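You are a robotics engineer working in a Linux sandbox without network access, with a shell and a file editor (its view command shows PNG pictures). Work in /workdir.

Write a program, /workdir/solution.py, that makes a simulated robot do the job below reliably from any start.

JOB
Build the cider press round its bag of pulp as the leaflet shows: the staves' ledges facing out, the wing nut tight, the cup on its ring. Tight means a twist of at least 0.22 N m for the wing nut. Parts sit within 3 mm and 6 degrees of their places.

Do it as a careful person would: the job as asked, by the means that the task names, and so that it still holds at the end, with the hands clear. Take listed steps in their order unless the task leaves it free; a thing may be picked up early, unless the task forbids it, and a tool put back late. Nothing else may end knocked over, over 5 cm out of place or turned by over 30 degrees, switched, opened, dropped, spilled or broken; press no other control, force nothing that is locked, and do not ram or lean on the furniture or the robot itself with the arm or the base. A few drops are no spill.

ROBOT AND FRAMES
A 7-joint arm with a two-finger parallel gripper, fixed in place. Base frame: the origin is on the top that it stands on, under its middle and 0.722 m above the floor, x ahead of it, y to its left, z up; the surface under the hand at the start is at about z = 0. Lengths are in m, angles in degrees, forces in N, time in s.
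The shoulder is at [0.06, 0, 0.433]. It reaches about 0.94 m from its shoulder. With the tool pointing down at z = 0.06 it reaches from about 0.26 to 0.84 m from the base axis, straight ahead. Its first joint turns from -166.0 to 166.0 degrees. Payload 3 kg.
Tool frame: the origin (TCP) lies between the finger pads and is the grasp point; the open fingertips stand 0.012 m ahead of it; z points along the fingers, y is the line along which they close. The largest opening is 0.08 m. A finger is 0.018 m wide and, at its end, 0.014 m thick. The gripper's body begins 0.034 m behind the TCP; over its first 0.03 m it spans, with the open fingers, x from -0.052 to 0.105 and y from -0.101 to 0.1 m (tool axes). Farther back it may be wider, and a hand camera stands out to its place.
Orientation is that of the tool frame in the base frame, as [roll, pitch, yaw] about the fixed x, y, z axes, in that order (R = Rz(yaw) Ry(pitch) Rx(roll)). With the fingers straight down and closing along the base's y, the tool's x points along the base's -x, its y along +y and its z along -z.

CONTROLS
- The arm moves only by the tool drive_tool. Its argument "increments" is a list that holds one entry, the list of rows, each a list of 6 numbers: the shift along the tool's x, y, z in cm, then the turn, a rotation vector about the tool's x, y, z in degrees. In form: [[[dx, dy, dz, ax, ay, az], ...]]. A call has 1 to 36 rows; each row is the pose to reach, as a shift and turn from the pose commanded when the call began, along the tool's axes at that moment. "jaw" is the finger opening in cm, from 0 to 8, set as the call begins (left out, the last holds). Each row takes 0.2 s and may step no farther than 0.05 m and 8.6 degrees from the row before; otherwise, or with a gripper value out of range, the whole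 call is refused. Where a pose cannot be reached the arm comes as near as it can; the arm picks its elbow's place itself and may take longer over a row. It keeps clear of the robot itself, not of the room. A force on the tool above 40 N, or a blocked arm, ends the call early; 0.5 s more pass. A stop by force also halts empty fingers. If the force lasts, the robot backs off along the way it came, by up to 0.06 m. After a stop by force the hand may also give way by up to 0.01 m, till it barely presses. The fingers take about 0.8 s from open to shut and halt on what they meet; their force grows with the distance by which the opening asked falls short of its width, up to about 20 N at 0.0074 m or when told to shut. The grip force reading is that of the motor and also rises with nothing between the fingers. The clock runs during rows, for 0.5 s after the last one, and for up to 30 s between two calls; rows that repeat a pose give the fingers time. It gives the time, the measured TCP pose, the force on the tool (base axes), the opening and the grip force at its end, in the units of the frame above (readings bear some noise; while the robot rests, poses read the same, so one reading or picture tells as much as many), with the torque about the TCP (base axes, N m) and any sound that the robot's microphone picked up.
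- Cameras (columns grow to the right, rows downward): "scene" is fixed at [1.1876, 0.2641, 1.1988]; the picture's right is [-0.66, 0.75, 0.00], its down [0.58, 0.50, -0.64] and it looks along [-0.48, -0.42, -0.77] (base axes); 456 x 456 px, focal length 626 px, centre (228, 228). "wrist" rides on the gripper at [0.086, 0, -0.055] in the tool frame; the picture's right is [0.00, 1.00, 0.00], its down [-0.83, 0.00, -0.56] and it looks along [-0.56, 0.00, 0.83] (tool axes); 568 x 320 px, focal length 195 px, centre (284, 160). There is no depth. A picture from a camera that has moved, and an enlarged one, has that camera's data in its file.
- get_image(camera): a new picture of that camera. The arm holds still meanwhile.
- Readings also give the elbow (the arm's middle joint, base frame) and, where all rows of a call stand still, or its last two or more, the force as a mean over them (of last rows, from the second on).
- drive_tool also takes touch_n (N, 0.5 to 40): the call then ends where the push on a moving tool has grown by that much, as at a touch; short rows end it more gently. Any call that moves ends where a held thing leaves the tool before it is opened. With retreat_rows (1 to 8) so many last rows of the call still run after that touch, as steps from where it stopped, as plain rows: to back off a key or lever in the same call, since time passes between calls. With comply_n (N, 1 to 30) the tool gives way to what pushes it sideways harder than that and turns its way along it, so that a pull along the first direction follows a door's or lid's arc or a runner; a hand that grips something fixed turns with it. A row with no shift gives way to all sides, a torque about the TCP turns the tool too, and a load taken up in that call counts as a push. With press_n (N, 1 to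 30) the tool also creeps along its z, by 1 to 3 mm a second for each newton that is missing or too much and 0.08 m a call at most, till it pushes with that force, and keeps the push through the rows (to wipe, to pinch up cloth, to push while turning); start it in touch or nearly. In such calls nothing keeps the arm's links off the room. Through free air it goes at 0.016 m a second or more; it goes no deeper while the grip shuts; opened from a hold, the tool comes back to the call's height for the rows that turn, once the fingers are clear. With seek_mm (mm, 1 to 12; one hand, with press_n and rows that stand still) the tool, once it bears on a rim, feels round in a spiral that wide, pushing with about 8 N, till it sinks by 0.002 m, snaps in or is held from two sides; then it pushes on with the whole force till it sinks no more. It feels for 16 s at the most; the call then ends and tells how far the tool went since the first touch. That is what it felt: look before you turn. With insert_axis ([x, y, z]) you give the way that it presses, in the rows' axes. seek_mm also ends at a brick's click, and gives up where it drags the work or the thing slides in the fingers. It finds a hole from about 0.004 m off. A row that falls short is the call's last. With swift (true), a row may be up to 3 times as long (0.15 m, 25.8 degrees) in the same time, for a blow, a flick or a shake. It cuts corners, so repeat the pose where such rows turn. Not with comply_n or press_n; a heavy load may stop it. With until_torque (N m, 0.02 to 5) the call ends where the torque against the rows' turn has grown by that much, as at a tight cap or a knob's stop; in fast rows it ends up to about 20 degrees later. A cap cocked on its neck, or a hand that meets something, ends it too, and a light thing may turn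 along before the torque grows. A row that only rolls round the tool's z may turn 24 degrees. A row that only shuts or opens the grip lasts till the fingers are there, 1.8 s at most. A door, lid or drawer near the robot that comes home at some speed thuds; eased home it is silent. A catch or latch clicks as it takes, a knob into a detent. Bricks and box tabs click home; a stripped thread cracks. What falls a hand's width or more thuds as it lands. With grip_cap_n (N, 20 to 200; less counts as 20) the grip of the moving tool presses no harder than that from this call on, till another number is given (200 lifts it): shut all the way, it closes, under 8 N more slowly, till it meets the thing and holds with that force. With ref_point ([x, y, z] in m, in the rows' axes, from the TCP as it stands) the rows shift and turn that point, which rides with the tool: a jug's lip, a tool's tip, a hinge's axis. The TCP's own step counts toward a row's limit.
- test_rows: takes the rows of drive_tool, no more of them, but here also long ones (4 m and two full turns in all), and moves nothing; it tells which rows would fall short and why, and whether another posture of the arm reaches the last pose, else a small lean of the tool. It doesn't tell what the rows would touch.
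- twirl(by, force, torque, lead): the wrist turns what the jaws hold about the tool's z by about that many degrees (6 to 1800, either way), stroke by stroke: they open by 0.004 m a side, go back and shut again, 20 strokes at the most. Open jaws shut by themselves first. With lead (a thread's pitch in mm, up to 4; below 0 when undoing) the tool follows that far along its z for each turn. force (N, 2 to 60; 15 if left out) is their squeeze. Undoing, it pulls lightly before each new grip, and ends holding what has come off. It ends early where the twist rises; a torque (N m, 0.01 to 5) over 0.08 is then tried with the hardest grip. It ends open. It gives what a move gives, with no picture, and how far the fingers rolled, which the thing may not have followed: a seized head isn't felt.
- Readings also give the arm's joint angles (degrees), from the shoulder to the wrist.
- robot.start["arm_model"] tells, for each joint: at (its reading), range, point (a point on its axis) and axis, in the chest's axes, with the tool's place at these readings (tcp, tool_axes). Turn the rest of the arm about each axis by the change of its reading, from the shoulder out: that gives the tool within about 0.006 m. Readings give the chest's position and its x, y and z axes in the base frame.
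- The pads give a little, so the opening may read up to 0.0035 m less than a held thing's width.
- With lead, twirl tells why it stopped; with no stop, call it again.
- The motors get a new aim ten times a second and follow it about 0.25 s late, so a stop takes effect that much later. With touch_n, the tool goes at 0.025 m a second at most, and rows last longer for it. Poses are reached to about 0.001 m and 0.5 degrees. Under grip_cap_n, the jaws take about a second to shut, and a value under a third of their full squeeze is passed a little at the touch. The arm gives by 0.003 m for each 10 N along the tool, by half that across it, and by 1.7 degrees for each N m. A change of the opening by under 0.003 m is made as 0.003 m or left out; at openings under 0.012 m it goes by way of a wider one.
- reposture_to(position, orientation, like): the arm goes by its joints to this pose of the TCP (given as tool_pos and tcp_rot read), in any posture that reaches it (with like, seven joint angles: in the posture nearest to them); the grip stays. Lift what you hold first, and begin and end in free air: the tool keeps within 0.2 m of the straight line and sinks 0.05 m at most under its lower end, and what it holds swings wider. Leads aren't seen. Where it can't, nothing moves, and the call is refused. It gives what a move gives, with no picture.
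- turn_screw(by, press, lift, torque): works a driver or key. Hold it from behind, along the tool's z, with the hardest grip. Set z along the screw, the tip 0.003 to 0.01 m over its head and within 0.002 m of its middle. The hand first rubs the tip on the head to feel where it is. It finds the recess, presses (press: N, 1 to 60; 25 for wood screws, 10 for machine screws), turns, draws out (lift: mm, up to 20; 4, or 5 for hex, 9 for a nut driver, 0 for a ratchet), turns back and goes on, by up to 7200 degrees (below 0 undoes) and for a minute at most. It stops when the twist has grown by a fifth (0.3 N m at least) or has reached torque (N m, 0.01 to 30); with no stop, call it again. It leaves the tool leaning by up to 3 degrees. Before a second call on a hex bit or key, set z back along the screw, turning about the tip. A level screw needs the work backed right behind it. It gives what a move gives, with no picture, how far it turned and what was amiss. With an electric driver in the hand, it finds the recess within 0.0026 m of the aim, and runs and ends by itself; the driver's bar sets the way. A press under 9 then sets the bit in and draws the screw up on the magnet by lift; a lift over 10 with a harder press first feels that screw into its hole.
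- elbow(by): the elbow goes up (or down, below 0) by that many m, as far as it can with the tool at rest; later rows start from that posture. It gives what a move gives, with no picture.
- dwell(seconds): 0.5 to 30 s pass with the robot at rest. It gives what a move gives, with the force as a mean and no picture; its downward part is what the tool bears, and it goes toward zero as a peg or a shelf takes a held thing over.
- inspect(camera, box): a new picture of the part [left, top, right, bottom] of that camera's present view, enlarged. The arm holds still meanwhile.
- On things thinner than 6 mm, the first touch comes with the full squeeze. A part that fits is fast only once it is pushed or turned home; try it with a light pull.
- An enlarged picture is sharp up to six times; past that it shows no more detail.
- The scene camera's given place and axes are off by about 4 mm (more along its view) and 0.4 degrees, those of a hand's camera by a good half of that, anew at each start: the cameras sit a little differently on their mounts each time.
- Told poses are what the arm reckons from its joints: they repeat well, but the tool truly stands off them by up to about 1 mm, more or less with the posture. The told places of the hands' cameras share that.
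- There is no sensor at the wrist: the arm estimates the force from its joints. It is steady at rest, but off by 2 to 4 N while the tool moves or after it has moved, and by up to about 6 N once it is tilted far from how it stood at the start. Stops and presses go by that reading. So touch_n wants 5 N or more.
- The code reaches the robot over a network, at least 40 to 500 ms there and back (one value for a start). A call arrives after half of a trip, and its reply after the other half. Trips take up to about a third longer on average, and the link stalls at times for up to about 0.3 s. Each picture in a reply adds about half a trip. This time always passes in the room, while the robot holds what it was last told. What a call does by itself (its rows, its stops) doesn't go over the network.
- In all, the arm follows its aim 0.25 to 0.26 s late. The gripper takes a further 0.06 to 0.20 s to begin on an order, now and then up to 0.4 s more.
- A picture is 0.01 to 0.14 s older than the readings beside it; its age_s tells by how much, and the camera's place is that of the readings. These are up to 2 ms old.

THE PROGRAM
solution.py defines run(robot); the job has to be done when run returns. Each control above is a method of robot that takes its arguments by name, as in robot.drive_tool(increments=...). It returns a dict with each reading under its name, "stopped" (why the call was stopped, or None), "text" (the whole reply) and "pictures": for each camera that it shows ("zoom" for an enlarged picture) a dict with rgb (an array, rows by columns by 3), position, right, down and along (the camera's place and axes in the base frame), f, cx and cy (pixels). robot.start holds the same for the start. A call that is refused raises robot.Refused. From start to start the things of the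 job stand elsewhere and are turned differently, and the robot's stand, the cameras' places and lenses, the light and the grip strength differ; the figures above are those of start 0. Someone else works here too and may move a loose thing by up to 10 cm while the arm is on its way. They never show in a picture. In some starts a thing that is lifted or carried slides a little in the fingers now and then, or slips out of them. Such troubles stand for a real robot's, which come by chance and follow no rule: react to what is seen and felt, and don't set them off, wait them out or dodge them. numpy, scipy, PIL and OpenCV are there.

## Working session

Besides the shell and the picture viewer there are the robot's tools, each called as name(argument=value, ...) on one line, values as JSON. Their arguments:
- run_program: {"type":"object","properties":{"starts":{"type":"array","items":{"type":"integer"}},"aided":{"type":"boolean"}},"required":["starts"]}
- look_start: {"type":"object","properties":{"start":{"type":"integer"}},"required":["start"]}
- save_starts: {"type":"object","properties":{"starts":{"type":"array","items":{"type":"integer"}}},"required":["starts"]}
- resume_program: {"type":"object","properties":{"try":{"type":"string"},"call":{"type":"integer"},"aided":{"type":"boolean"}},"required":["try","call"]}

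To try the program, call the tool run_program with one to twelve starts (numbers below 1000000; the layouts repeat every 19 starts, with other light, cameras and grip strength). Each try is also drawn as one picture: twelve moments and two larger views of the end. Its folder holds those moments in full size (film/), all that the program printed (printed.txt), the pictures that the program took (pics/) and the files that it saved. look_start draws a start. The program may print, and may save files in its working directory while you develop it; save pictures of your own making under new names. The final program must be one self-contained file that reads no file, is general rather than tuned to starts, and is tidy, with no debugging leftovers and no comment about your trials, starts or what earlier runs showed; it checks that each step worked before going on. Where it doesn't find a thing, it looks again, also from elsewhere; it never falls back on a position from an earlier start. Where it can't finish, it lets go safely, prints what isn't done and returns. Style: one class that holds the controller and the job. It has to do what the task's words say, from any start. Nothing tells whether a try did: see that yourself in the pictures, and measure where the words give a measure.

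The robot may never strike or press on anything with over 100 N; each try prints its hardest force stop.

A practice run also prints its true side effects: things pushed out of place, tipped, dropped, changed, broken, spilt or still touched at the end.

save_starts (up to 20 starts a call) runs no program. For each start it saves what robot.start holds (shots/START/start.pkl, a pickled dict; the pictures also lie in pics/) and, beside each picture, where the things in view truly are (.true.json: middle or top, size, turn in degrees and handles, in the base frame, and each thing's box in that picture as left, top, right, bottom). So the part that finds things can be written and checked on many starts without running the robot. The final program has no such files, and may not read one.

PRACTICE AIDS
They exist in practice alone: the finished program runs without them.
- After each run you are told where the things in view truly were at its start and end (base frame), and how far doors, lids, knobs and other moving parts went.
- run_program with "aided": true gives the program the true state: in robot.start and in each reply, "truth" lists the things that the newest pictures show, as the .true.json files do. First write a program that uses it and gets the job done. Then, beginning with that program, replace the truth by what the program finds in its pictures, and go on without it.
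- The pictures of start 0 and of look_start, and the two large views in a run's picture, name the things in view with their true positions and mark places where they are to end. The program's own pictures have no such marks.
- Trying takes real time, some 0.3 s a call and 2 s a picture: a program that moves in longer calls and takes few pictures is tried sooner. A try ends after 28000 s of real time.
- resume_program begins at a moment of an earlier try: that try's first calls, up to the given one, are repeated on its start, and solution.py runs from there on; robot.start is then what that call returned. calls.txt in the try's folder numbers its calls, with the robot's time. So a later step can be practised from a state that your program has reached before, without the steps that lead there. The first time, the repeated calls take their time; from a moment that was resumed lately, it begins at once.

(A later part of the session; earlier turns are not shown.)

```bash
cd /workdir && cat dev/p3_vision.py dev/p5_find.py
```

```text
# ---------------------------------------------------------------- pictures and edge fitting

def leeway(across, up, tilt, yaw):
    """The twists (columns) by which a pose may be off: across and up in mm, tilt and yaw in degrees."""
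    return np.diag(np.r_[np.array([across, across, up]) * MM, np.radians([tilt, tilt, yaw])])


def leeway_in_hand(tool, origin, slide, swivel):
    """The same for a thing between the pads: it can slide along them and swivel between them."""
    axes = tool[:3, :3]
    turns = axes * np.radians([0.5, swivel, 1.0])
    return np.block([[axes * np.array([slide, 0.5, slide]) * MM, np.cross(turns.T, origin - tool[:3, 3]).T],
                     [np.zeros((3, 3)), turns]])


STEADY = leeway(0, 0, 0, 0)
JITTER = leeway(0.3, 0.3, 0.04, 0.04)


def make_view(picture, mount=None):
    """A picture with its camera; mount corrects the camera's told pose."""
    axes = Rotation.from_matrix(np.array([picture[k] for k in ("right", "down", "along")]).T)
    told = pose(picture["position"], axes.as_matrix())
    return Record(told=told, pose=told if mount is None else told @ mount, f=picture["f"],
                  centre=np.array([picture["cx"], picture["cy"]]) - 0.5,
                  size=np.array(picture["rgb"].shape[1::-1]), blockers=[],
                  image=picture["rgb"].astype(np.float32))


def project(view, points):
    local = (points - view.pose[:3, 3]) @ view.pose[:3, :3]
    return view.centre + view.f * local[..., :2] / np.maximum(local[..., 2:], 1e-3)


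def in_frame(view, points, border=3):
    pixels = project(view, points)
    return ((pixels > border) & (pixels < view.size - 1 - border)).all(-1)


def sample(view, points, image=None):
    """Picture values at a two-dimensional array of points."""
    pixels = project(view, points).astype(np.float32)
    return cv2.remap(view.image if image is None else image, pixels, None, cv2.INTER_LINEAR,
                     borderMode=cv2.BORDER_REPLICATE)


def in_sight(view, points, others):
    seen = in_frame(view, points)
    for other in [*others, *view.blockers]:
        if seen.any():
            seen[seen] = ~hidden(other.shape, other.pose, view.pose[:3, 3], points[seen])
    return seen


def showing(shape, eye):
    """Which edge pieces are outlines or creases that face the eye (given in the shape's frame)."""
    face1, face2 = (np.sum(n * (shape.mid - eye), 1) < 0 for n in (shape.n1, shape.n2))
    return (face1 != face2) | (shape.sharp & face1)


def edge_profiles(view, thing, others, reach, steps=41):
    """For each visible edge piece, how edge-like the picture is within reach across it."""
    shape, eye = thing.shape, view.pose[:3, 3]
    mid, half = carry(thing.pose, shape.mid), shape.half @ thing.pose[:3, :3].T
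    across = np.cross(half, unit(mid - eye))
    keep = showing(shape, carry(inverse(thing.pose), eye)) & (np.linalg.norm(across, axis=1) > 0.4 * MM)
    keep[keep] = in_sight(view, mid[keep], [thing, *others])
    if not keep.any():
        return None
    mid, half, length = mid[keep], half[keep], 2 * np.linalg.norm(across[keep], axis=1)
    across = unit(across[keep])
    pixel = np.median((mid - eye) @ view.pose[:3, 2]) / view.f
    offsets = np.linspace(-reach, reach, steps)
    step = offsets[1] - offsets[0]
    image = cv2.GaussianBlur(view.image, None, 0.6 * step / pixel) if step > pixel else view.image
    lines = mid[:, None] + offsets[:, None] * across[:, None]
    strip = np.mean([sample(view, lines + s * half[:, None], image) for s in np.linspace(-0.8, 0.8, 5)], 0)
    width = max(0.7 * pixel / step, 0.8)
    level = gaussian_filter1d(strip, 6 * width, axis=1, mode="nearest")
    level = 0.5 * level + 0.5 * level.mean(2, keepdims=True) + 12
    slope = np.linalg.norm(gaussian_filter1d(strip, width, axis=1, order=1, mode="nearest") / level, axis=2) * width
    return Record(view=view, index=np.flatnonzero(keep), mid=mid, across=across, pixel=pixel, slope=slope,
                  strength=slope / (slope + 0.03), reach=reach, step=step, weight=np.minimum(length / (6 * MM), 1))


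def edge_peaks(edges, most=4):
    """Offsets and strengths of the strongest edges found across each piece."""
    before, at, after = edges.slope[:, :-2], edges.slope[:, 1:-1], edges.slope[:, 2:]
    peak = (at >= before) & (at > after)
    fraction = 0.5 * (before - after) / np.minimum(before - 2 * at + after, -1e-9)
    offset = (np.arange(1, at.shape[1] + 1) + fraction * peak) * edges.step - edges.reach
    strength = edges.strength[:, 1:-1] * peak
    best = np.argsort(-strength, axis=1)[:, :most]
    return np.take_along_axis(offset, best, 1), np.take_along_axis(strength, best, 1)


def lever(edges, origin):
    """How a twist about the origin moves each edge piece across itself."""
    return np.c_[edges.across, np.cross(edges.mid - origin, edges.across)]


def search_pose(thing, views, others, spread, rng):
    """Moves the thing, within about its spread, to where its edges agree best."""
    corners = thing.shape.corners @ thing.pose[:3, :3].T
    swept = np.linalg.norm(spread[:3].T + np.cross(spread[3:].T, corners[:, None]), axis=2).max()
    found = [e for e in (edge_profiles(v, thing, others, np.clip(2.6 * swept, 3 * MM, 25 * MM), 61) for v in views) if e]
    if not found:
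        return
    levers = np.concatenate([lever(e, thing.pose[:3, 3]) for e in found]) @ spread / found[0].step
    merit = np.concatenate([(e.strength - gaussian_filter1d(e.strength, max(8, 3 * e.pixel / e.step), axis=1))
                            * e.weight[:, None] for e in found])
    merit[:, [0, -1]] = 0
    chosen = rng.permutation(len(merit))[:400]
    levers, merit, rows = levers[chosen], merit[chosen], np.arange(len(chosen))
    tries = np.r_[np.zeros((1, 6)), rng.normal(size=(2000, 6))]
    for blur in (2.5, 1.8, 1.2, 0.8, 0.6):
        columns = np.clip(np.rint(tries @ levers.T + 30), 0, 60).astype(int)
        score = gaussian_filter1d(merit, blur, axis=1)[rows, columns].mean(1)
        best = tries[np.argsort(0.001 * np.sum(tries ** 2, 1) - score)[:20]]
        tries = np.r_[best, np.repeat(best, 30, 0) + rng.normal(size=(600, 6)) * blur / 12]
    thing.pose = twisted(thing.pose, spread @ best[0])


def settle_poses(things, spreads, views, others, reach, mount_spread=STEADY, view_spread=STEADY):
    """Least-squares fit of the things' edges to the nearest ones in the pictures.

    Each thing may move by about its spread. The camera's common error (which is returned) and
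    each picture's own are fitted too, as far as their spreads allow.
    """
    found, blocks = [], []
    for (i, thing), (k, view) in product(enumerate(things), enumerate(views)):
        e = edge_profiles(view, thing, [t for t in [*things, *others] if t is not thing], reach)
        if e:
            own = -lever(e, view.pose[:3, 3]) @ np.kron(np.eye(2), view.pose[:3, :3])
            blocks.append(np.c_[own, np.kron(np.eye(len(things))[i], lever(e, thing.pose[:3, 3])),
                                np.kron(np.eye(len(views))[k], own)])
            found.append(e)
    if not found:
        return np.zeros(6)
    scale = block_diag(mount_spread, *spreads, *[view_spread] * len(views))
    levers = np.concatenate(blocks) @ scale
    offsets, strengths = (np.concatenate(p) for p in zip(*map(edge_peaks, found)))
    noise = np.concatenate([np.full(len(e.mid), 0.15 * MM + 0.3 * e.pixel) for e in found])
    weight = np.concatenate([e.weight for e in found]) / (2 * noise) ** 2
    rows, x = np.arange(len(levers)), np.zeros(len(scale))
    for share in (0.5, 0.4, 0.3, 0.2, 0.15, 0.1):
        width = np.maximum(share * reach, 1.5 * noise)[:, None]
        likely = strengths ** 2 * np.exp(-0.5 * ((offsets - (levers @ x)[:, None]) / width) ** 2)
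        best = likely.argmax(1)
        weighted = levers.T * weight * likely[rows, best]
        x = np.linalg.solve(weighted @ levers + np.eye(len(x)), weighted @ offsets[rows, best])
    twists = (scale @ x).reshape(-1, 6)
    for thing, twist in zip(things, twists[1:]):
        thing.pose = twisted(thing.pose, twist)
    return twists[0]


def edge_support(thing, views, others):
    """How well (0 to 1) the pictures bear out all of the thing's visible edges, and their count."""
    hits, seen = np.zeros((2, len(thing.shape.mid)))
    for view in views:
        pixel = np.linalg.norm(thing.pose[:3, 3] - view.pose[:3, 3]) / view.f
        e = edge_profiles(view, thing, others, 2 * MM + 2 * pixel, 21)
        if e:
            offset, strength = edge_peaks(e)
            clear = np.minimum(2 * strength / (3 - 2 * strength), 1) ** 2
            hits[e.index] += e.weight * (clear * np.exp(-0.5 * (offset / (0.5 * MM + 0.5 * e.pixel)) ** 2)).max(1)
            seen[e.index] += e.weight
    return (np.maximum(hits / (seen + 1e-9), 0.02) ** 0.2 @ seen / (seen.sum() + 1)) ** 5, seen.sum()


def refit(thing, views, others, spread, rng):
    """Fits the thing to the pictures that show it and notes how well they bear it out."""
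    middle = carry(thing.pose, thing.shape.centre)
    views = sorted((v for v in views if in_frame(v, middle, -20)),
                   key=lambda v: np.linalg.norm(v.pose[:3, 3] - middle) / v.f)[:7]
    others = [t for t in others if t is not thing]
    pixel = np.mean([np.linalg.norm(v.pose[:3, 3] - middle) / v.f for v in views] or [0])
    if np.abs(spread[:3]).max() > 1.6 * MM:
        search_pose(thing, views, others, spread, rng)
    for reach in (2 * MM + 1.5 * pixel, 1 * MM + pixel):
        settle_poses([thing], [spread], views, others, reach, view_spread=JITTER)
    thing.support, thing.evidence = edge_support(thing, views, others)
    return thing


# ---------------------------------------------------------------- finding things

CELL = 0.0025
PAD = 64
LEVEL = MAT_HEIGHT / 2
UPRIGHT, FLAT, ON_EDGE = np.eye(4), turn(Y, -90), turn(X, 90)

# For each part: how many there are, and its rests as (attitude, span and step of its turn).
PARTS = {
    "stand": (1, [(UPRIGHT, 360, 4)]),
    "hoop": (1, [(UPRIGHT, 180, 5)]),
    "half plate": (2, [(UPRIGHT, 360, 6)]),
    "wing nut": (1, [(UPRIGHT, 180, 5)]),
    "cup": (1, [(UPRIGHT, 1, 1)]),
    "disc": (1, [(UPRIGHT, 1, 1)]),
    "block": (2, [(UPRIGHT, 180, 6)]),
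    "stave": (8, [(UPRIGHT, 360, 15), (FLAT, 180, 5), (ON_EDGE, 180, 5)]),
}


def is_green(rgb):
    red, green, blue = np.moveaxis(rgb + 8, -1, 0)
    return (green > 0.91 * red) & (green > 1.16 * blue)


def lattice(frame, half_x, half_y, cell):
    """Points of a level grid round the frame's origin."""
    xs, ys = np.meshgrid(np.arange(-half_x, half_x, cell), np.arange(-half_y, half_y, cell))
    return carry(frame, np.stack([xs, ys, 0 * xs], -1))


def ground(mat, points, border=0.0):
    """Height of the table or the mat under the points."""
    return MAT_HEIGHT * (np.abs(carry(inverse(mat.pose), points)[..., :2]) < MAT_SIZE / 2 + border).all(-1)


def guess_mat(views):
    """The level pose at which the mat covers most of the green in the pictures."""
    best = (-np.inf, None)
    for yaw in np.arange(0, 180, 1.5):
        cells = lattice(shift(0.3, 0, MAT_HEIGHT) @ turn(Z, yaw), 1.0, 1.0, 0.01)
        if yaw == 0:
            seen = np.array([in_frame(v, cells) for v in views])
            green = np.sum([is_green(sample(v, cells)) for v in views] * seen, 0) / (seen.sum(0) + 0.5)
            green, corner = np.maximum(green - 0.3, -0.05).astype(np.float32), cells[0, 0, :2]
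        turned = cv2.remap(green, ((cells[..., :2] - corner) / 0.01).astype(np.float32), None, cv2.INTER_LINEAR)
        cover = cv2.blur(turned, tuple(np.rint(MAT_SIZE / 0.01).astype(int)), borderType=cv2.BORDER_CONSTANT)
        if cover.max() > best[0]:
            best = (cover.max(), pose(cells.reshape(-1, 3)[cover.argmax()] * (X + Y)) @ turn(Z, yaw))
    return best[1]


def edge_field(views, cells, height):
    """The edges on which the pictures agree in a level plane: two parts for level ones, one for upright ones."""
    rows, columns = cells.shape[:2]
    plane = np.c_[cells[0, 1] - cells[0, 0], cells[1, 0] - cells[0, 0], cells[0, 0] + height * Z]
    total, count = np.zeros((rows, columns, 3), np.float32), np.ones((rows, columns, 1), np.float32)
    for view in views:
        lens = np.array([[view.f, 0, view.centre[0]], [0, view.f, view.centre[1]], [0, 0, 1]])
        warp = lens @ view.pose[:3, :3].T @ (plane - np.outer(view.pose[:3, 3], Z))
        flat, seen = (cv2.warpPerspective(image, warp, (columns, rows), flags=cv2.INTER_LINEAR | cv2.WARP_INVERSE_MAP)
                      for image in (cv2.GaussianBlur(view.image, None, 0.7), np.ones(view.size[::-1], np.uint8)))
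        seen = cv2.erode(seen, np.ones((5, 5)))
        x, y, w, h = cv2.boundingRect(seen)
        if w:
            part = np.s_[y:y + h, x:x + w]
            level = 8 * (cv2.blur(flat[part], (7, 7)) + 20)
            gx, gy = (cv2.Sobel(flat[part], -1, *order) / level for order in ((1, 0), (0, 1)))
            a, b = (cv2.transform(g, np.ones((1, 3))) for g in (gy * gy - gx * gx, -2 * gx * gy))
            size = np.sqrt(cv2.magnitude(a, b)) + 1e-6
            under = np.float32((view.pose[:3, 3] - cells[0, 0]) @ plane[:, :2] / CELL ** 2)
            u, v = np.arange(x, x + w, dtype="f") - under[0], np.arange(y, y + h, dtype="f")[:, None] - under[1]
            upright = (a * (u * u - v * v) + b * 2 * u * v) / (u * u + v * v + 100)
            total[part] += cv2.merge([a, b, upright]) * (seen[part] / (size * (size + 0.06)))[..., None]
            count[part] += seen[part][..., None]
    return (total / count).astype(np.float16)


def resting(shape, attitude):
    """The pose in which the shape, so turned, rests on z = 0 with its middle over the origin."""
    corners = carry(attitude, shape.corners)
    return shift(*-(corners.min(0) + corners.max(0))[:2] / 2, -corners[:, 2].min()) @ attitude


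def outline(shape, rest):
    """Edge pieces of a resting shape that show from above: place, direction and weight."""
    mid, along = carry(rest, shape.mid), unit(shape.half @ rest[:3, :3].T)
    eyes = [0.45 * Z + 0.2 * heading(a) for a in range(20, 380, 45)]
    share = np.mean([showing(shape, carry(inverse(rest), eye)) & ~hidden(shape, rest, eye, mid) for eye in eyes], 0)
    keep = np.random.default_rng(0).permutation(np.flatnonzero(share > 0.3))[:90]
    weight = share * np.linalg.norm(shape.half, axis=1) * (1 - 0.3 * np.abs(along[:, 2]))
    return mid[keep], along[keep], weight[keep] / weight[keep].sum()


def propose(name, rests, planes, cells, most):
    """Poses at which the part's outline agrees best with the edge planes, the best first."""
    shape, proposals = SHAPES[name], []
    across = bearing(cells[0, 1] - cells[0, 0])
    rows, columns = cells.shape[:2]
    for attitude, span, step in rests:
        rest = resting(shape, attitude)
        mid, along, weight = outline(shape, rest)
        best, best_yaw = np.zeros((rows, columns), np.float32), np.zeros((rows, columns))
        for yaw in range(0, span, step):
            offsets = np.rint(carry(turn(Z, yaw), mid) / [CELL, CELL, LEVEL]).astype(int) + [PAD, PAD, 0]
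            sectors = np.where(np.abs(along[:, 2]) > 0.7, 12, np.rint((bearing(along.T) + yaw) / 15) % 12).astype(int)
            score = np.zeros((rows, columns), np.float32)
            for (x, y, level), sector, w in zip(offsets, sectors, weight.astype(np.float32)):
                score += w * planes(level, sector)[y:y + rows, x:x + columns]
            best_yaw[score > best] = yaw
            best = np.maximum(best, score)
        peaks = np.argwhere((best == cv2.dilate(best, np.ones((9, 9)))) & (best > 0))
        peaks = peaks[np.argsort(-best[tuple(peaks.T)])[:most]]
        for r, c in peaks:
            proposals.append(((best[r, c] - best[tuple(peaks[-1])]) / 255,
                              pose(cells[r, c]) @ turn(Z, across + best_yaw[r, c]) @ rest))
    return sorted(proposals, key=lambda proposal: -proposal[0])


def edge_planes(views, cells, mat):
    """A function that gives the edge strengths at a level over the ground, in one of 12 directions or upright."""
    on_mat = ground(mat, cells)[..., None] > 0
    field = lru_cache(maxsize=None)(lambda level: edge_field(views, cells, level * LEVEL))

    @lru_cache(maxsize=None)
    def planes(level, sector):
        edges = np.where(on_mat, field(level + 2), field(level)) @ np.float32(heading(30 * sector) if sector < 12 else Z)
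        return np.pad((255 * np.clip(edges, 0, 1) ** 0.7).astype(np.uint8), PAD)

    return planes


def overlap(a, b):
    """Whether two things would take up the same room."""
    for one, other in ((a, b), (b, a)):
        points = carry(inverse(other.pose) @ one.pose, one.shape.core)
        points = points[((points > other.shape.low) & (points < other.shape.high)).all(1) & (other.name != "mat" or points[:, 2] > 0.012)]
        if np.sum(depth_in(other.shape, points).min(1, initial=0.0) < -MM) > 0.04 * min(len(a.shape.core), len(b.shape.core)):
            return True
    return False


def on_brink(thing, mat):
    """Whether the thing lies over the mat's edge or the rack, where it may be tilted."""
    corners = carry(thing.pose, thing.shape.corners)
    rack = (np.abs(carry(inverse(mat.pose), corners)[:, :2] - (0.28, 0.18)) < (0.13, 0.06)).all(1)
    return rack.any() or ground(mat, corners, 0.003).max() > ground(mat, corners, -0.003).min()


def likenesses(thing):
    """The thing, and the ways round that a stave can be mistaken for."""
    if thing.name != "stave":
        return [thing]
    flips = [Z] if abs(thing.pose[2, 2]) > 0.7 else [X, Y, Z]
    middle = pose(thing.shape.centre)
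    return [thing, *[make_thing("stave", thing.pose @ middle @ turn(axis, 180) @ inverse(middle)) for axis in flips]]


def examine(guess, views, known, mat, rng):
    """The best fit of a part that was proposed at about that pose."""
    spreads = [leeway(2.5, 0.7, 0.3, 5), leeway(4, 5, 7, 6)][:1 + on_brink(guess, mat)]
    best = max((refit(make_thing(guess.name, guess.pose), views, known, spread, rng) for spread in spreads),
               key=lambda t: t.support)
    if best.support < 0.3 or best.name != "stave":
        return best
    return max((refit(t, views, known, leeway(1.5, 1, 1.5, 3), rng) for t in likenesses(best)), key=lambda t: t.support)


def find_parts(wanted, views, cells, known, mat, rng):
    """Finds, over the cells, as many as it can of the wanted parts (name: count and rests)."""
    planes, found = edge_planes(views, cells, mat), []
    for name, (count, rests) in wanted.items():
        taken, fits = [*known, *found], []
        for score, at in propose(name, rests, planes, cells, 30):
            thing = make_thing(name, shift(z=ground(mat, carry(at, SHAPES[name].centre))) @ at)
            enough = len(best_apart(fits, count, SURE)) == count
            if len(fits) > 2 * count + 5 or (enough and score < fits[-1].score - 0.03):
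                break
            if not any(overlap(thing, t) for t in taken):
                fits.append(examine(thing, views, taken, mat, rng))
                fits[-1].score = fits[-2].score if enough else score
        chosen = best_apart([t for t in fits if not any(overlap(t, other) for other in taken)], count, LIKELY)
        log(name, [round(t.support, 2) for t in chosen], [(round(t.support, 2), any(overlap(t,c) for c in chosen)) for t in fits if not any(t is c for c in chosen)])
        found += chosen
    return found


def best_apart(fits, count, least):
    """The best borne out of the fits, no two of them in one place."""
    chosen = []
    for thing in sorted(fits, key=lambda t: -t.support):
        if len(chosen) < count and thing.support > least and not any(overlap(thing, t) for t in chosen):
            chosen.append(thing)
    return chosen

SURE, LIKELY = 0.6, 0.42
```

```bash
cd /workdir && cat dev/t_plan.py dev/t_map.py dev/t_why2.py dev/devlib.py tools/plan_all.sh
```

```text
import sys; sys.path.insert(0,'/workdir/dev')
from devlib import *
G=load(*ALL); globals().update(G)
V='-v' in sys.argv
def tilt(T): return angle(T[:3,2],-Z)
def go(c,J):
    cl=c.clutter()
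    for k,b in enumerate(c.detours(c.joints,J)):
        if c.way_is_free([c.joints,*b,J],cl): break
    else: k=999
    if V and k>9: print('   route',k,c.joints.round(),J.round(),c.freedom(np.array([c.joints,J]),cl))
    c.joints=J; return '' if k<10 else '[r%d]'%k
def dry(s,shake=None):
    st=pickle.load(open(f'shots/{s}/start.pkl','rb')); c=CiderPress(Record(start=st))
    F=[make_thing(*x) for x in pickle.load(open('data/found%d.pk'%s,'rb'))]
    c.things+=F; c.mat=F[-1]; c.stand=F[0]; t0=time.time(); out=[]
    if shake: shake(c)
    c.joints=c.raised(c.joints,.1)
    for n,seat in enumerate(LEAFLET):
        txt=''; th=None
        for k in range(5):
            t1=time.time(); cand=c.choices(seat,th); m=c.plan(cand,seat)
            if not m: th=cand[0]; txt+='FAIL%s'%th.pose[:3,3].round(2); break
            th=m.thing
            if c.caution<1: txt+='!%.1f'%c.caution
            if not m.goal:
                txt+='P'+go(c,m.joints[0]); c.joints=m.joints[0]; th.pose=m.end
                if V: print(seat.name,'PUSH',m.stroke.round(3),'tilt %.0f cost %.1f'%(tilt(m.tool),m.cost),m.joints[1].round(),'%.1fs'%(time.time()-t1))
                continue
            d='%.0f/%.0f c%.1f+%.1f+%.1f r%.0f/%.1f'%(tilt(th.pose@m.grip.pose),tilt(m.goal.pose@m.grip.pose),m.grip.cost,m.pick.cost,m.drop.cost,m.pick.room*1e3,m.drop.room*1e3)
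            if V: print(seat.name,'seat' if m.goal.seat else 'STAGE',d,'tcp',(m.grip.pose[:3,3]*1e3).round(),'open',m.pick.opening,m.drop.opening,m.pick.joints[1].round(),m.drop.joints[1].round(),'%.1fs'%(time.time()-t1))
            txt+=go(c,m.pick.joints[0]); c.joints=m.pick.joints[-1]; c.held=th; c.hold=inverse(m.grip.pose); txt+=go(c,m.drop.joints[-1]); c.held=None; c.joints=m.drop.joints[0]
            th.pose=m.goal.pose; txt+=('>' if not m.goal.seat else '.')+('(%.0f)'%m.pick.cost if m.pick.cost>5 else '')+('{%.0f}'%m.drop.cost if m.drop.cost>7 else '')
            if m.goal.seat: break
        th.pose=c.stand.pose@seat.pose@shift(*c.random.normal(0,.0004,2)); th.seat=seat; out.append(seat.name[:2]+txt)
    print(s,'%.0fs'%(time.time()-t0),*out,flush=True)
if __name__=='__main__':
    for s in [int(a) for a in sys.argv[1:] if a!='-v']: dry(s)
import sys; sys.path.insert(0,'/workdir/dev')
from devlib import *
G=load(*ALL); globals().update(G)
def draw(F,title,S=600,x0=-.25,y0=-.8,W=1.2,H=1.6):
    im=np.full((int(W*S),int(H*S),3),255,np.uint8)
    def px(p): return np.c_[(H+y0-p[:,1])*S,(W+x0-p[:,0])*S]
    for t in [make_thing('pedestal',np.eye(4))]+F[::-1]:
        P=carry(t.pose,t.shape.skin)
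        if t.name=='mat':
            cv2.polylines(im,[px(carry(t.pose,np.array([[-.469,-.259,0],[.469,-.259,0],[.469,.259,0],[-.469,.259,0]]))).astype(np.int32)],True,(0,160,0),1)
        if t.name=='pedestal': P=P[P[:,2]<.11]
        col={'mat':(120,200,120),'stand':(60,60,200),'stave':(0,160,220),'block':(0,0,120),'disc':(0,0,0),'cup':(255,100,0),'pedestal':(170,170,170),'half plate':(200,0,200)}.get(t.name,(90,90,90))
        q=px(P).astype(int); q=q[(q>=0).all(1)&(q[:,0]<im.shape[1])&(q[:,1]<im.shape[0])]; im[q[:,1],q[:,0]]=col
    cv2.circle(im,tuple(px(np.array([[.06,0]]))[0].astype(int).tolist()),int(.26*S),(200,200,200))
    cv2.putText(im,title,(5,25),0,.9,(0,0,0),2); return im
if __name__=='__main__':
    ims=[draw([make_thing(*x) for x in pickle.load(open('data/found%d.pk'%int(s),'rb'))],s,S=420) for s in sys.argv[1:]]
    grid(ims,3,'pics/map.png')
import sys; sys.path.insert(0,'/workdir/dev')
from devlib import *
from collections import Counter
G=load(*ALL); globals().update(G)
np.set_printoptions(suppress=True,precision=2,linewidth=150,legacy='1.25')
def tilt(T): return angle(T[:3,2],-Z)
def setup(s,idx):
    st=pickle.load(open(f'shots/{s}/start.pkl','rb')); c=CiderPress(Record(start=st))
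    F=[make_thing(*x) for x in pickle.load(open('data/found%d.pk'%s,'rb'))]
    c.things+=F; c.mat=F[-1]; c.stand=F[0]; loose=F[1:-1]
    for k,seat in enumerate(LEAFLET):
        cand=sorted([t for t in loose if t.name==seat.name],key=lambda t:np.linalg.norm((t.pose-c.stand.pose)[:2,3]))
        th=cand[0]
        if k==idx: break
        th.pose=c.stand.pose@seat.pose; loose=[t for t in loose if t is not th]
    return c,th,seat
if __name__=='__main__':
  for a in sys.argv[1:]:
    c,th,seat=setup(*map(int,a.split(',')))
    cl=c.clutter(th); C=Counter(); L=[]
    for g in grips_for(th.name):
        tool=th.pose@g.pose
        if tool[2,2]>-.45 or not clears_part(th.name,g): continue
        J=c.postures(tool)
        pts=cl.data[cl.query_ball_point(tool[:3,3]-.07*tool[:3,2],.25)]
        r=c.hand_room(tool,min(.08,g.width+.007),pts,70)
        ar=c.arm_room(J[:,0],cl) if len(J) else [-1]
        C[(len(J)>0,r>.0025,max(ar)>.01)]+=1
        if len(J): L.append((min(r*4,max(ar)),r,max(ar),tilt(tool),g.pose[2,3],J[np.argmax(ar),0],c.air((tool@shift(z=-.06))[None],cl)[0]))
    print(a,th.name,th.pose[:3,3],'ik,hand,arm:',dict(C))
    for l in sorted(L,key=lambda l:-l[0])[:4]: print('   hand %.1f arm %.1f tilt %.0f z %.1f'%(l[1]*1e3,l[2]*1e3,l[3],l[4]*1e3),l[5].round(),'air %.0f'%(l[6]*1e3))
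import sys,glob,pickle,json,time,os
def load(*names):
    g={}
    src='\n'.join(open('/workdir/dev/%s.py'%n).read() for n in names)
    open('/tmp/_cat.py','w').write(src)
    exec(compile(src,'/tmp/_cat.py','exec'),g)
    return {k:v for k,v in g.items() if not k.startswith('__')}
import numpy as np, cv2
def cam2pic(c): return dict(position=c.c,right=c.R[0],down=c.R[1],along=c.R[2],f=c.f,cx=c.cx,cy=c.cy,rgb=c.rgb)
def overlay(G,view,things,others=(),scale=2,gain=1.0,crop=None):
    im=np.clip(view.image*gain,0,255).astype(np.uint8)[...,::-1]
    im=cv2.resize(im,None,fx=scale,fy=scale,interpolation=cv2.INTER_CUBIC)
    for t in things:
        e=G['edge_profiles'](view,t,[o for o in others if o is not t],0.001,5)
        if not e: continue
        h=t.shape.half[e.index]@t.pose[:3,:3].T*0.5
        a=(G['project'](view,e.mid-h)+.5)*scale-.5; b=(G['project'](view,e.mid+h)+.5)*scale-.5
        for p,q in zip(a,b): cv2.line(im,tuple((p*16).astype(int).tolist()),tuple((q*16).astype(int).tolist()),(255,255,0),1,cv2.LINE_AA,4)
    return im
def grid(ims,cols,path):
    h=max(i.shape[0] for i in ims); w=max(i.shape[1] for i in ims)
    W=np.zeros((h*((len(ims)+cols-1)//cols),w*cols,3),np.uint8)
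    for k,i in enumerate(ims): W[k//cols*h:k//cols*h+i.shape[0],k%cols*w:k%cols*w+i.shape[1]]=i
    cv2.imwrite(path,W)
def fmt(G,T):
    from scipy.spatial.transform import Rotation
    return '%s %s'%((T[:3,3]*1000).round(1),Rotation.from_matrix(T[:3,:3]).as_euler('xyz',degrees=True).round(2))
def paramfit(G,make,P,free,thing,views,iters=3,reach=0.002,prior=2.0,show=True):
    """dev: fit shape parameters together with pose and per-view errors"""
    globals().update({k:G[k] for k in ('edge_profiles','edge_peaks','lever','twisted','pose','depth_in')})
    from scipy.spatial import cKDTree
    for it in range(iters):
        thing.shape=S=make(P); D=[]
        for k in free:
            Q=dict(P); Q[k]+=0.02; S2=make(Q); d,i=cKDTree(S2.mid).query(S.mid); dd=(S2.mid[i]-S.mid)/0.02; dd[d>1e-4]=0; D.append(dd@thing.pose[:3,:3].T)
        found=[e for e in (edge_profiles(v,thing,[],reach) for v in views) if e]; B=[]
        for k,e in enumerate(found):
            c=e.view.pose; own=-lever(e,c[:3,3])@np.kron(np.eye(2),c[:3,:3])
            B.append(np.c_[np.array([np.sum(d[e.index]*e.across,1) for d in D]).T*prior,lever(e,thing.pose[:3,3])*[.005,.005,.005,.02,.02,.05],np.kron(np.eye(len(found))[k],own*[.0005,.0005,.0005,.001,.001,.001])])
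        A=np.concatenate(B); off,st=(np.concatenate(p) for p in zip(*map(edge_peaks,found))); x=np.zeros(A.shape[1]); r=np.arange(len(A))
        for w in (.5,.4,.3,.2,.15,.15):
            L=st**2*np.exp(-.5*((off-(A@x)[:,None])/(w*reach))**2); b=L.argmax(1); W=A.T*L[r,b]/.0004**2; H=W@A+np.eye(len(x)); x=np.linalg.solve(H,W@off[r,b])
        for k,v in zip(free,x): P[k]+=v*prior
        n=len(free); thing.pose=twisted(thing.pose,x[n:n+6]*[.005,.005,.005,.02,.02,.05])
        for k,e in enumerate(found): e.view.pose=e.view.pose@twisted(np.eye(4),x[n+6+6*k:n+12+6*k]*[.0005,.0005,.0005,.001,.001,.001])
    thing.shape=make(P); sd=np.sqrt(np.diag(np.linalg.inv(H)))*prior
    if show: print(' '.join('%s=%.2f(%.2f)'%(k,P[k],s) for k,s in zip(free,sd)))
def unpack(G,d,mount=None):
    v=G['Record'](told=d['told'],pose=d['told'] if mount is None else d['told']@mount,f=d['f'],centre=d['centre'],size=d['size'],image=d['image'].astype(np.float32),blockers=[])
    v.tool=v.told@G['inverse'](G['CAMERA'])
    v.blockers=[G['Record'](shape=G['finger_shape'](d.get('width',80)),pose=v.tool)]
    return v
def survey(G,s):
    V,W,tr=pickle.load(open('/workdir/data/survey%d.pk'%s,'rb'))
    return [unpack(G,v) for v in V],[unpack(G,v) for v in W],tr
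def calsurvey(G,s):
    V,W,tr=survey(G,s); mount,S=pickle.load(open('/workdir/data/mounts.pk','rb'))[s]
    for v in V+W: v.pose=v.told@mount
    return V,W,tr,S
NAMES={'press stand':'stand','packing block':'block','iron disc':'disc','enamel cup':'cup'}
def matsurvey(G,s):
    V,W,tr=survey(G,s); T,mount=pickle.load(open('/workdir/data/mats.pk','rb'))[s]
    for v in V+W: v.pose=v.told@mount
    T=G['pose'](T[:3,3]*[1,1,0])@G['turn'](G['Z'],G['bearing'](T[:3,0]))
    for t in tr: t['name']=NAMES.get(t['name'],t['name'])
    return V,W,tr,G['make_thing']('mat',T)
ALL=('p1_geom','dbg','p2_arm','p3_vision','p4_shapes','p4b_grips','p5_find','p6_control','p7_plan','p8_job')
#!/bin/bash
cd /workdir; export OMP_NUM_THREADS=1 OPENBLAS_NUM_THREADS=1
printf '%s\n' ${@:-$(seq 0 18)} | timeout 570 xargs -P2 -n1 python3 dev/t_plan.py 2>&1 | sort -n
```

View /workdir/start0/pics/000_scene.png

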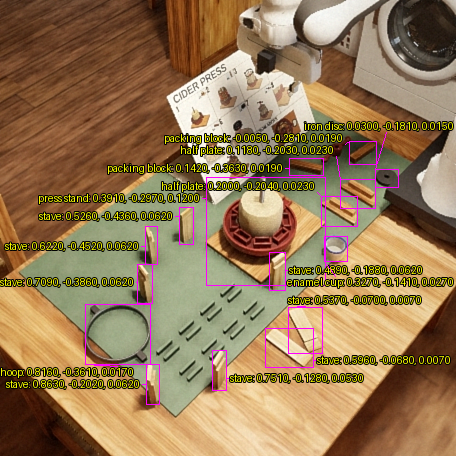

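```bash
cd /workdir && export OMP_NUM_THREADS=1 OPENBLAS_NUM_THREADS=1 && python3 dev/t_map.py 1 5 7 10 13 16 && timeout 500 python3 -m cProfile -s cumtime dev/t_plan.py -v 13 2>&1 | cut -c1-220 | head -90
```

```text
stave seat 20/20 c1.4+1.0+1.6 r20/6.1 tcp [ 2.  0. 90.] open 0.0518 0.0398 [ 78.  71.   6.  59.  15.  38. -60.] [  23.   18.   18.  141.   13.   38. -150.] 3.9s
stave seat 10/10 c1.7+1.0+1.8 r17/9.0 tcp [ 8.  0. 72.] open 0.0518 0.0398 [  83.   66.   -0.   65.   -1.   59. -186.] [  26.   23.   28.  141.  -33.   31. -186.] 3.1s
stave seat 20/20 c1.4+2.5+3.2 r4/6.1 tcp [ 2.  0. 90.] open 0.043800000000000006 0.0398 [ 85.  54. -22.  95.  -4.  34.  96.] [105.  25. -24. 142. 143. -16. -60.] 5.2s
   route 17 [ 84.  38. -21.  99. -11.  45.  96.] [104.  16. -20. 144. 143. -24. -60.] [0.02961166 0.01711112]
stave seat 20/20 c1.7+1.1+2.6 r18/7.4 tcp [ 8.  0. 72.] open 0.0518 0.0398 [  60.   51.   13.  100.   20.   29. -102.] [ -18.   28.   38.  148. -145.   -4.   72.] 3.5s
   route 11 [100.  14. -17. 144. 142. -26. -60.] [  57.   38.   13.  106.   19.   37. -102.] [0.02532816 0.05282816]
stave seat 10/10 c1.9+0.9+3.4 r20/2.6 tcp [10.  0. 72.] open 0.0518 0.0358 [ 85.  48.  -2. 108.   4.  15.   0.] [  46.   21.    3.  139.   -0.   30. -174.] 2.2s
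   route 11 [ -43.    7.   60.  153. -142.  -22.   72.] [ 87.  32.  -3. 117.   4.  21.   0.] [0.05291003 0.04923048]
stave seat 10/10 c1.9+0.9+4.4 r20/2.8 tcp [10.  0. 72.] open 0.0518 0.0358 [ 67.  44.  -6. 114. -15.  18.  72.] [  -5.   33.   59.  147.  -71.   41. -198.] 2.8s
stave seat 10/10 c2.0+1.2+4.4 r10/3.2 tcp [12.  0. 72.] open 0.0518 0.0358 [  43.   44.    4.  109.    2.   36. -156.] [  65.   17.   -2.  149.  151.   -6. -132.] 2.7s
   route 999 [  43.   28.    4.  113.    3.   48. -156.] [  44.    7.   21.  154.  151.  -12. -132.] [0.06958575 0.01635998]
stave seat 0/0 c1.8+1.9+4.9 r5/2.1 tcp [ 7.  0. 90.] open 0.0518 0.0358 [  71.   28.    1.  142.   -4.    9. -114.] [-44.  40.  70. 152. -75.  39. -42.] 2.9s
   route 136 [  22.    7.   42.  152.  150.  -16. -132.] [  65.   11.    8.  146.   -4.   23. -114.] [0.01247517 0.05071929]
hoop seat 9/10 c3.3+0.9+1.6 r20/7.5 tcp [83.  0. 17.] open 0.034 0.022 [ 67.  65.  -0.  81.   5.  25. -12.] [  26.   15.   15.  144.    6.   29. -144.] 1.6s
half plate seat 20/20 c2.5+2.5+5.2 r15/1.3 tcp [26. 20. 33.] open 0.034 0.022 [  14.   39.  -25.  148. -144.    8.   48.] [ 64.  13. -11. 142. -13.  42. -24.] 3.9s
block seat 10/10 c1.7+1.4+3.6 r20/2.7 tcp [20.  0. 18.] open 0.04 0.028 [ 34.  45. -24. 141. 137.  14.  90.] [-34.  33.  74. 148. -42.  39.  78.] 6.7s
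disc STAGE 30/30 c3.9+7.2+1.8 r7/6.2 tcp [ 0.  0. 16.] open 0.076 0.076 [ -18.   39.   -3.  166.  -34.    6. -156.] [  88.   51.    2.  108.    4.   51. -174.] 5.8s
disc seat 0/0 c3.0+1.5+4.9 r6/1.7 tcp [ 0.  0. 14.] open 0.076 0.064 [ 91.  46.   0. 129.  -1.   5. -48.] [133. -56. -93. 153. -75.  58. -78.] 4.0s
wing nut seat 0/0 c1.9+2.1+1.8 r12/13.0 tcp [ 0.  0. 16.] open 0.05 0.038 [ 13.  43.   5. 132. 144.  -6. -12.] [ 130.  -64.  -87.  153.  -75.   68. -138.] 0.6s
13 154s st. st. st[r17]. st[r11]. st[r11]. st. st[r999]. st[r136]. ho. ha. haFAIL[0.22 0.17 0.01] bl. blFAIL[0.16 0.28 0.01] di>(7). wi. cuFAIL[0.29 0.01 0.01]
         18960447 function calls (18872820 primitive calls) in 155.393 seconds

   Ordered by: cumulative time

   ncalls  tottime  percall  cumtime  percall filename:lineno(function)
    396/1    0.003    0.000  155.393  155.393 {built-in method builtins.exec}
        1    0.000    0.000  155.393  155.393 t_plan.py:1(<module>)
        1    0.005    0.005  153.871  153.871 t_plan.py:13(dry)
       17    0.007    0.000  147.362    8.668 _cat.py:1247(plan)
    61324    0.417    0.000  138.804    0.002 _cat.py:1192(served)
    20484   40.032    0.002  137.851    0.007 _cat.py:1142(station)
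126128/55072    0.052    0.000  104.562    0.002 {built-in method builtins.min}
     3581    0.065    0.000  104.543    0.029 _cat.py:1257(<genexpr>)
    43096   13.803    0.000   83.279    0.002 _cat.py:1007(hand_room)
    55914   13.532    0.000   47.027    0.001 _cat.py:99(depth_in)
    55914   33.495    0.001   33.495    0.001 {method 'reduceat' of 'numpy.ufunc' objects}
23582/22182    0.026    0.000   32.360    0.001 {built-in method builtins.any}
    45/41    0.000    0.000   25.914    0.632 _cat.py:1216(chain)
       45    0.039    0.001   25.913    0.576 _cat.py:1198(best_move)
    23875    0.065    0.000   23.866    0.001 _cat.py:1161(<genexpr>)
   546050   15.675    0.000   15.675    0.000 {method 'reduce' of 'numpy.ufunc' objects}
        6    0.005    0.001   14.397    2.400 _cat.py:1296(plan_push)
   202418    0.073    0.000   14.229    0.000 _methods.py:66(_all)
   124062    0.084    0.000   14.179    0.000 {method 'all' of 'numpy.ndarray' objects}
     3631    0.054    0.000   10.855    0.003 _cat.py:1171(reach)
   178787    9.462    0.000    9.486    0.000 _cat.py:50(carry)
     2196    0.001    0.000    8.463    0.004 _cat.py:1310(<genexpr>)
     2196    0.006    0.000    8.462    0.004 _cat.py:1309(<genexpr>)
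     6906    0.298    0.000    7.936    0.001 _cat.py:1025(postures)
    13740    6.538    0.000    7.374    0.001 _cat.py:980(room)
    16881    2.700    0.000    7.073    0.000 _cat.py:247(solve_arm)
       28    0.003    0.000    6.491    0.232 t_plan.py:6(go)
      574    0.028    0.000    5.707    0.010 _cat.py:1036(way_is_free)
     4856    0.055    0.000    5.651    0.001 _cat.py:998(air)
     1225    0.007    0.000    5.525    0.005 _cat.py:1032(freedom)
     8884    0.410    0.000    4.582    0.001 _cat.py:985(arm_room)
      612    0.001    0.000    4.424    0.007 {built-in method builtins.all}
     1220    0.003    0.000    4.424    0.004 _cat.py:1042(<genexpr>)
      648    0.068    0.000    3.481    0.005 _cat.py:1281(pushers)
    99723    1.927    0.000    2.738    0.000 _index_tricks_impl.py:344(__getitem__)
    56836    0.037    0.000    2.424    0.000 _cat.py:976(floor)
    57232    0.675    0.000    2.402    0.000 _cat.py:706(ground)
   146848    0.162    0.000    2.284    0.000 _cat.py:46(inverse)
   146848    1.020    0.000    2.106    0.000 _linalg.py:557(inv)
       49    0.432    0.009    1.832    0.037 _cat.py:104(make_shape)
    20868    0.502    0.000    1.749    0.000 _cat.py:59(twist_between)
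      101    1.247    0.012    1.688    0.017 _cat.py:973(clutter)
     2894    0.032    0.000    1.685    0.001 _arraysetops_impl.py:145(unique)
     1850    0.031    0.000    1.671    0.001 _cat.py:152(thinned)
     2894    0.143    0.000    1.522    0.001 _arraysetops_impl.py:348(_unique1d)
        1    0.000    0.000    1.424    1.424 devlib.py:2(load)
        1    0.014    0.014    1.397    1.397 _cat.py:1(<module>)
     8756    1.347    0.000    1.347    0.000 {method 'argsort' of 'numpy.ndarray' objects}
    20484    0.035    0.000    1.174    0.000 _cat.py:633(clears_part)
   195517    1.010    0.000    1.148    0.000 _cat.py:224(spin)
    11050    0.381    0.000    0.952    0.000 _cat.py:233(link_poses)
      925    0.297    0.000    0.920    0.001 _cat.py:1180(lifts_clear)
       57    0.003    0.000    0.787    0.014 __init__.py:1(<module>)
       39    0.005    0.000    0.773    0.020 _cat.py:545(hand_shape)
    48440    0.092    0.000    0.722    0.000 fromnumeric.py:69(_wrapreduction)
   146091    0.101    0.000    0.707    0.000 {method 'min' of 'numpy.ndarray' objects}
       41    0.523    0.013    0.692    0.017 _cat.py:1230(free_spot)
    20868    0.337    0.000    0.646    0.000 numeric.py:2373(isclose)
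   146613    0.053    0.000    0.609    0.000 _methods.py:45(_amin)
        7    0.009    0.001    0.576    0.082 _cat.py:598(grips_for)
   144720    0.106    0.000    0.558    0.000 fromnumeric.py:51(_wrapfunc)
       51    0.146    0.003    0.546    0.011 _cat.py:574(pinches)
        1    0.011    0.011    0.399    0.399 _cat.py:466(stand_shape)
    50941    0.168    0.000    0.398    0.000 _linalg.py:2623(norm)
    489/4    0.002    0.000    0.373    0.093 <frozen importlib._bootstrap>:1349(_find_and_load)
```

View /workdir/pics/map.png

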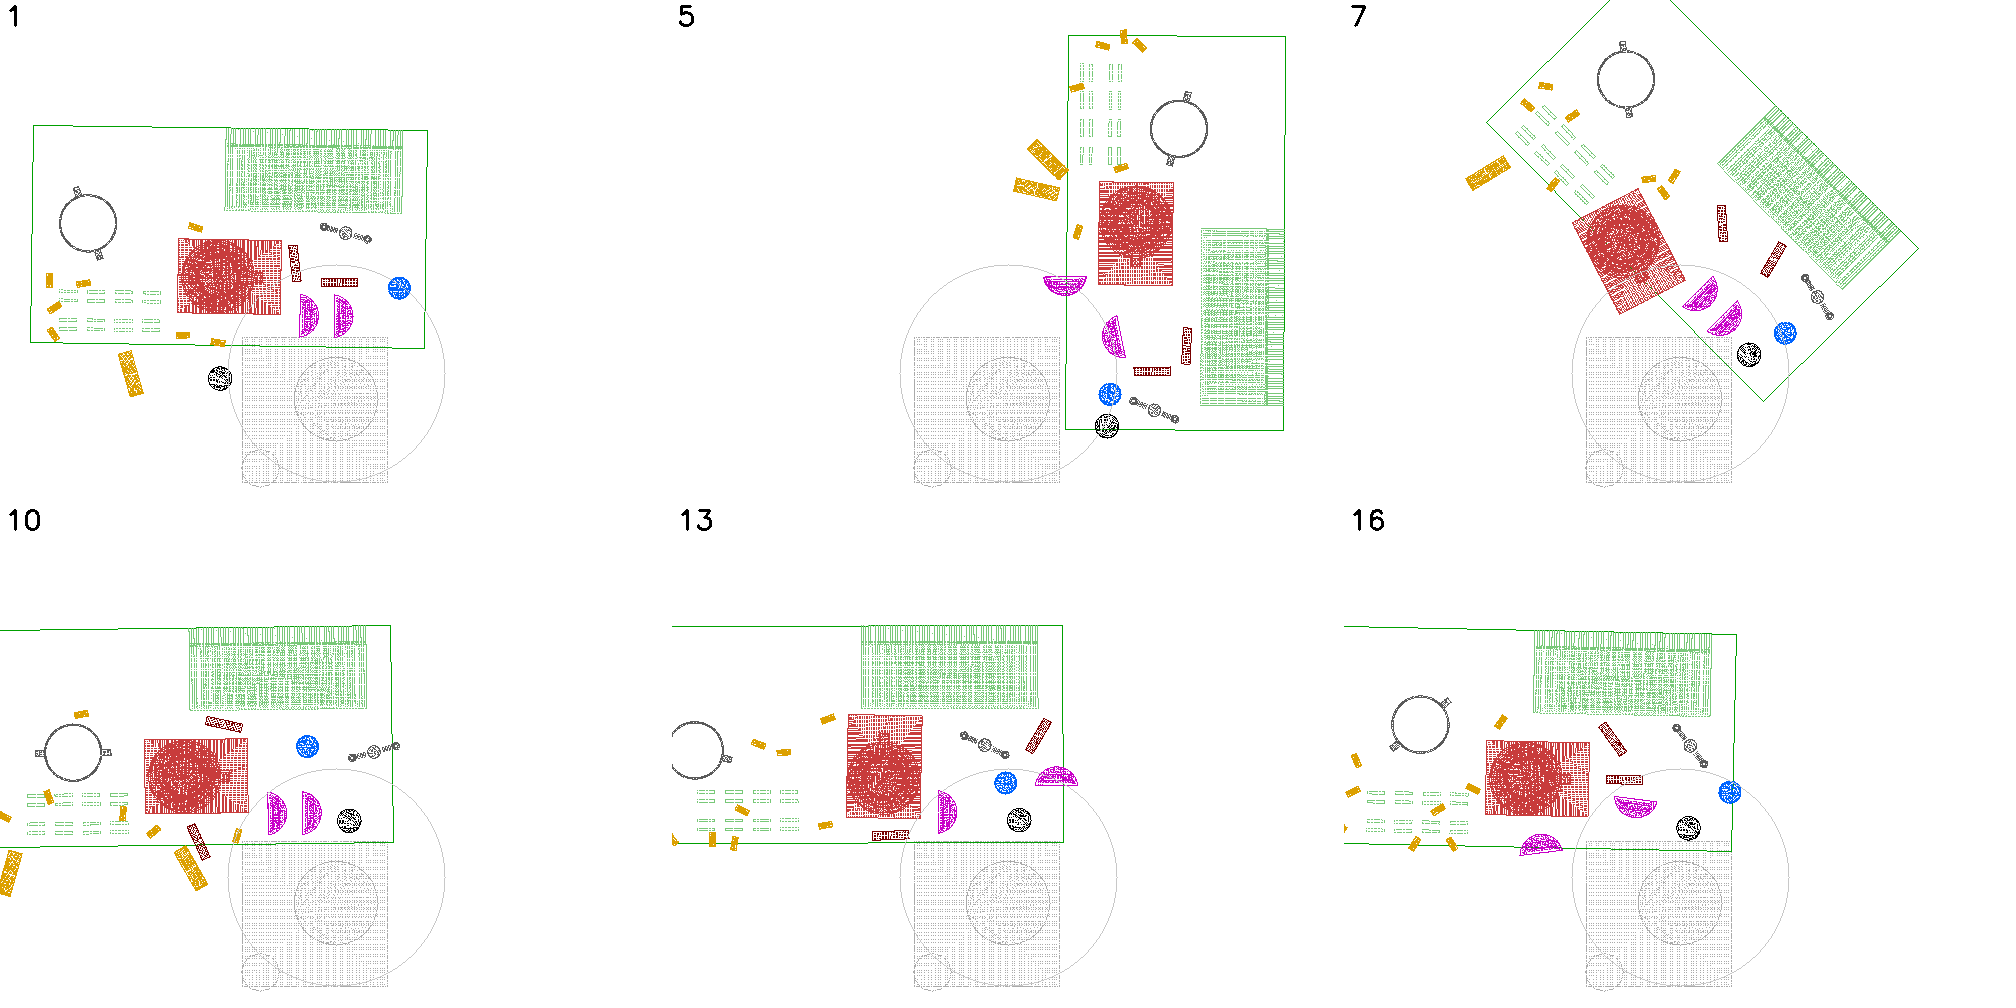

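```bash
cd /workdir && export OMP_NUM_THREADS=1 OPENBLAS_NUM_THREADS=1 && cat > /tmp/b.py <<'E'
import sys; sys.path.insert(0,'/workdir/dev')
from t_why2 import *
import timeit
c,th,seat=setup(13,7)
cl=c.clutter(th); print(len(cl.data),{k:len(s.skin) for k,s in SHAPES.items()})
tool=c.stand.pose@seat.pose@grips_for('stave')[0].pose
pts=cl.data[cl.query_ball_point(tool[:3,3]-.07*tool[:3,2],.25)]; print(len(pts),len(thinned(pts,.012)))
hand=hand_shape(40,70); print(len(hand.planes),hand.first)
L=carry(inverse(tool),pts); L=L[((L>hand.low-.02)&(L<hand.high+.02)).all(1)]; print(len(L))
def T(f,n=100): print('%.3f ms'%(timeit.timeit(f,number=n)/n*1e3))
T(lambda:c.hand_room(tool,.04,pts,70))
T(lambda:depth_in(hand,L))
def d2(shape,points): return np.maximum.reduceat(shape.planes[:,:3]@points.T+shape.planes[:,3:],shape.first,axis=0).T
T(lambda:d2(hand,L))
ends=np.r_[hand.first[1:],len(hand.planes)]; m=(ends-hand.first).max()
P=np.array([np.resize(hand.planes[a:b],(m,4)) for a,b in zip(hand.first,ends)]).transpose(1,0,2).astype('f'); print(P.shape)
L4=np.c_[L,np.ones(len(L))].T.astype('f').copy()
T(lambda:(P.reshape(-1,4)@L4).reshape(m,-1,L4.shape[1]).max(0).min())
L5=L4[:,:500].copy()
T(lambda:(P.reshape(-1,4)@L5).reshape(m,-1,L5.shape[1]).max(0).min())
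T(lambda:c.postures(tool))
T(lambda:c.floor(L[:150]))
T(lambda:inverse(tool))
T(lambda:twist_between(tool,np.eye(4)))
J=c.postures(tool)[:4,0]
T(lambda:c.arm_room(J,cl)); T(lambda:c.air(tool[None],cl))
E
python3 /tmp/b.py
```

```text
70043 {'mat': 11670, 'stand': 22454, 'stave': 1569, 'hoop': 2923, 'half plate': 1252, 'block': 702, 'disc': 626, 'wing nut': 913, 'cup': 1033, 'pedestal': 15533}
39640 2783
68 [ 0  6 15 21 30 42 48 56 62]
27350
0.025 ms
9.352 ms
16.052 ms
(12, 9, 4)
0.827 ms
0.012 ms
0.299 ms
0.017 ms
0.004 ms
0.041 ms
0.114 ms
0.069 ms
```

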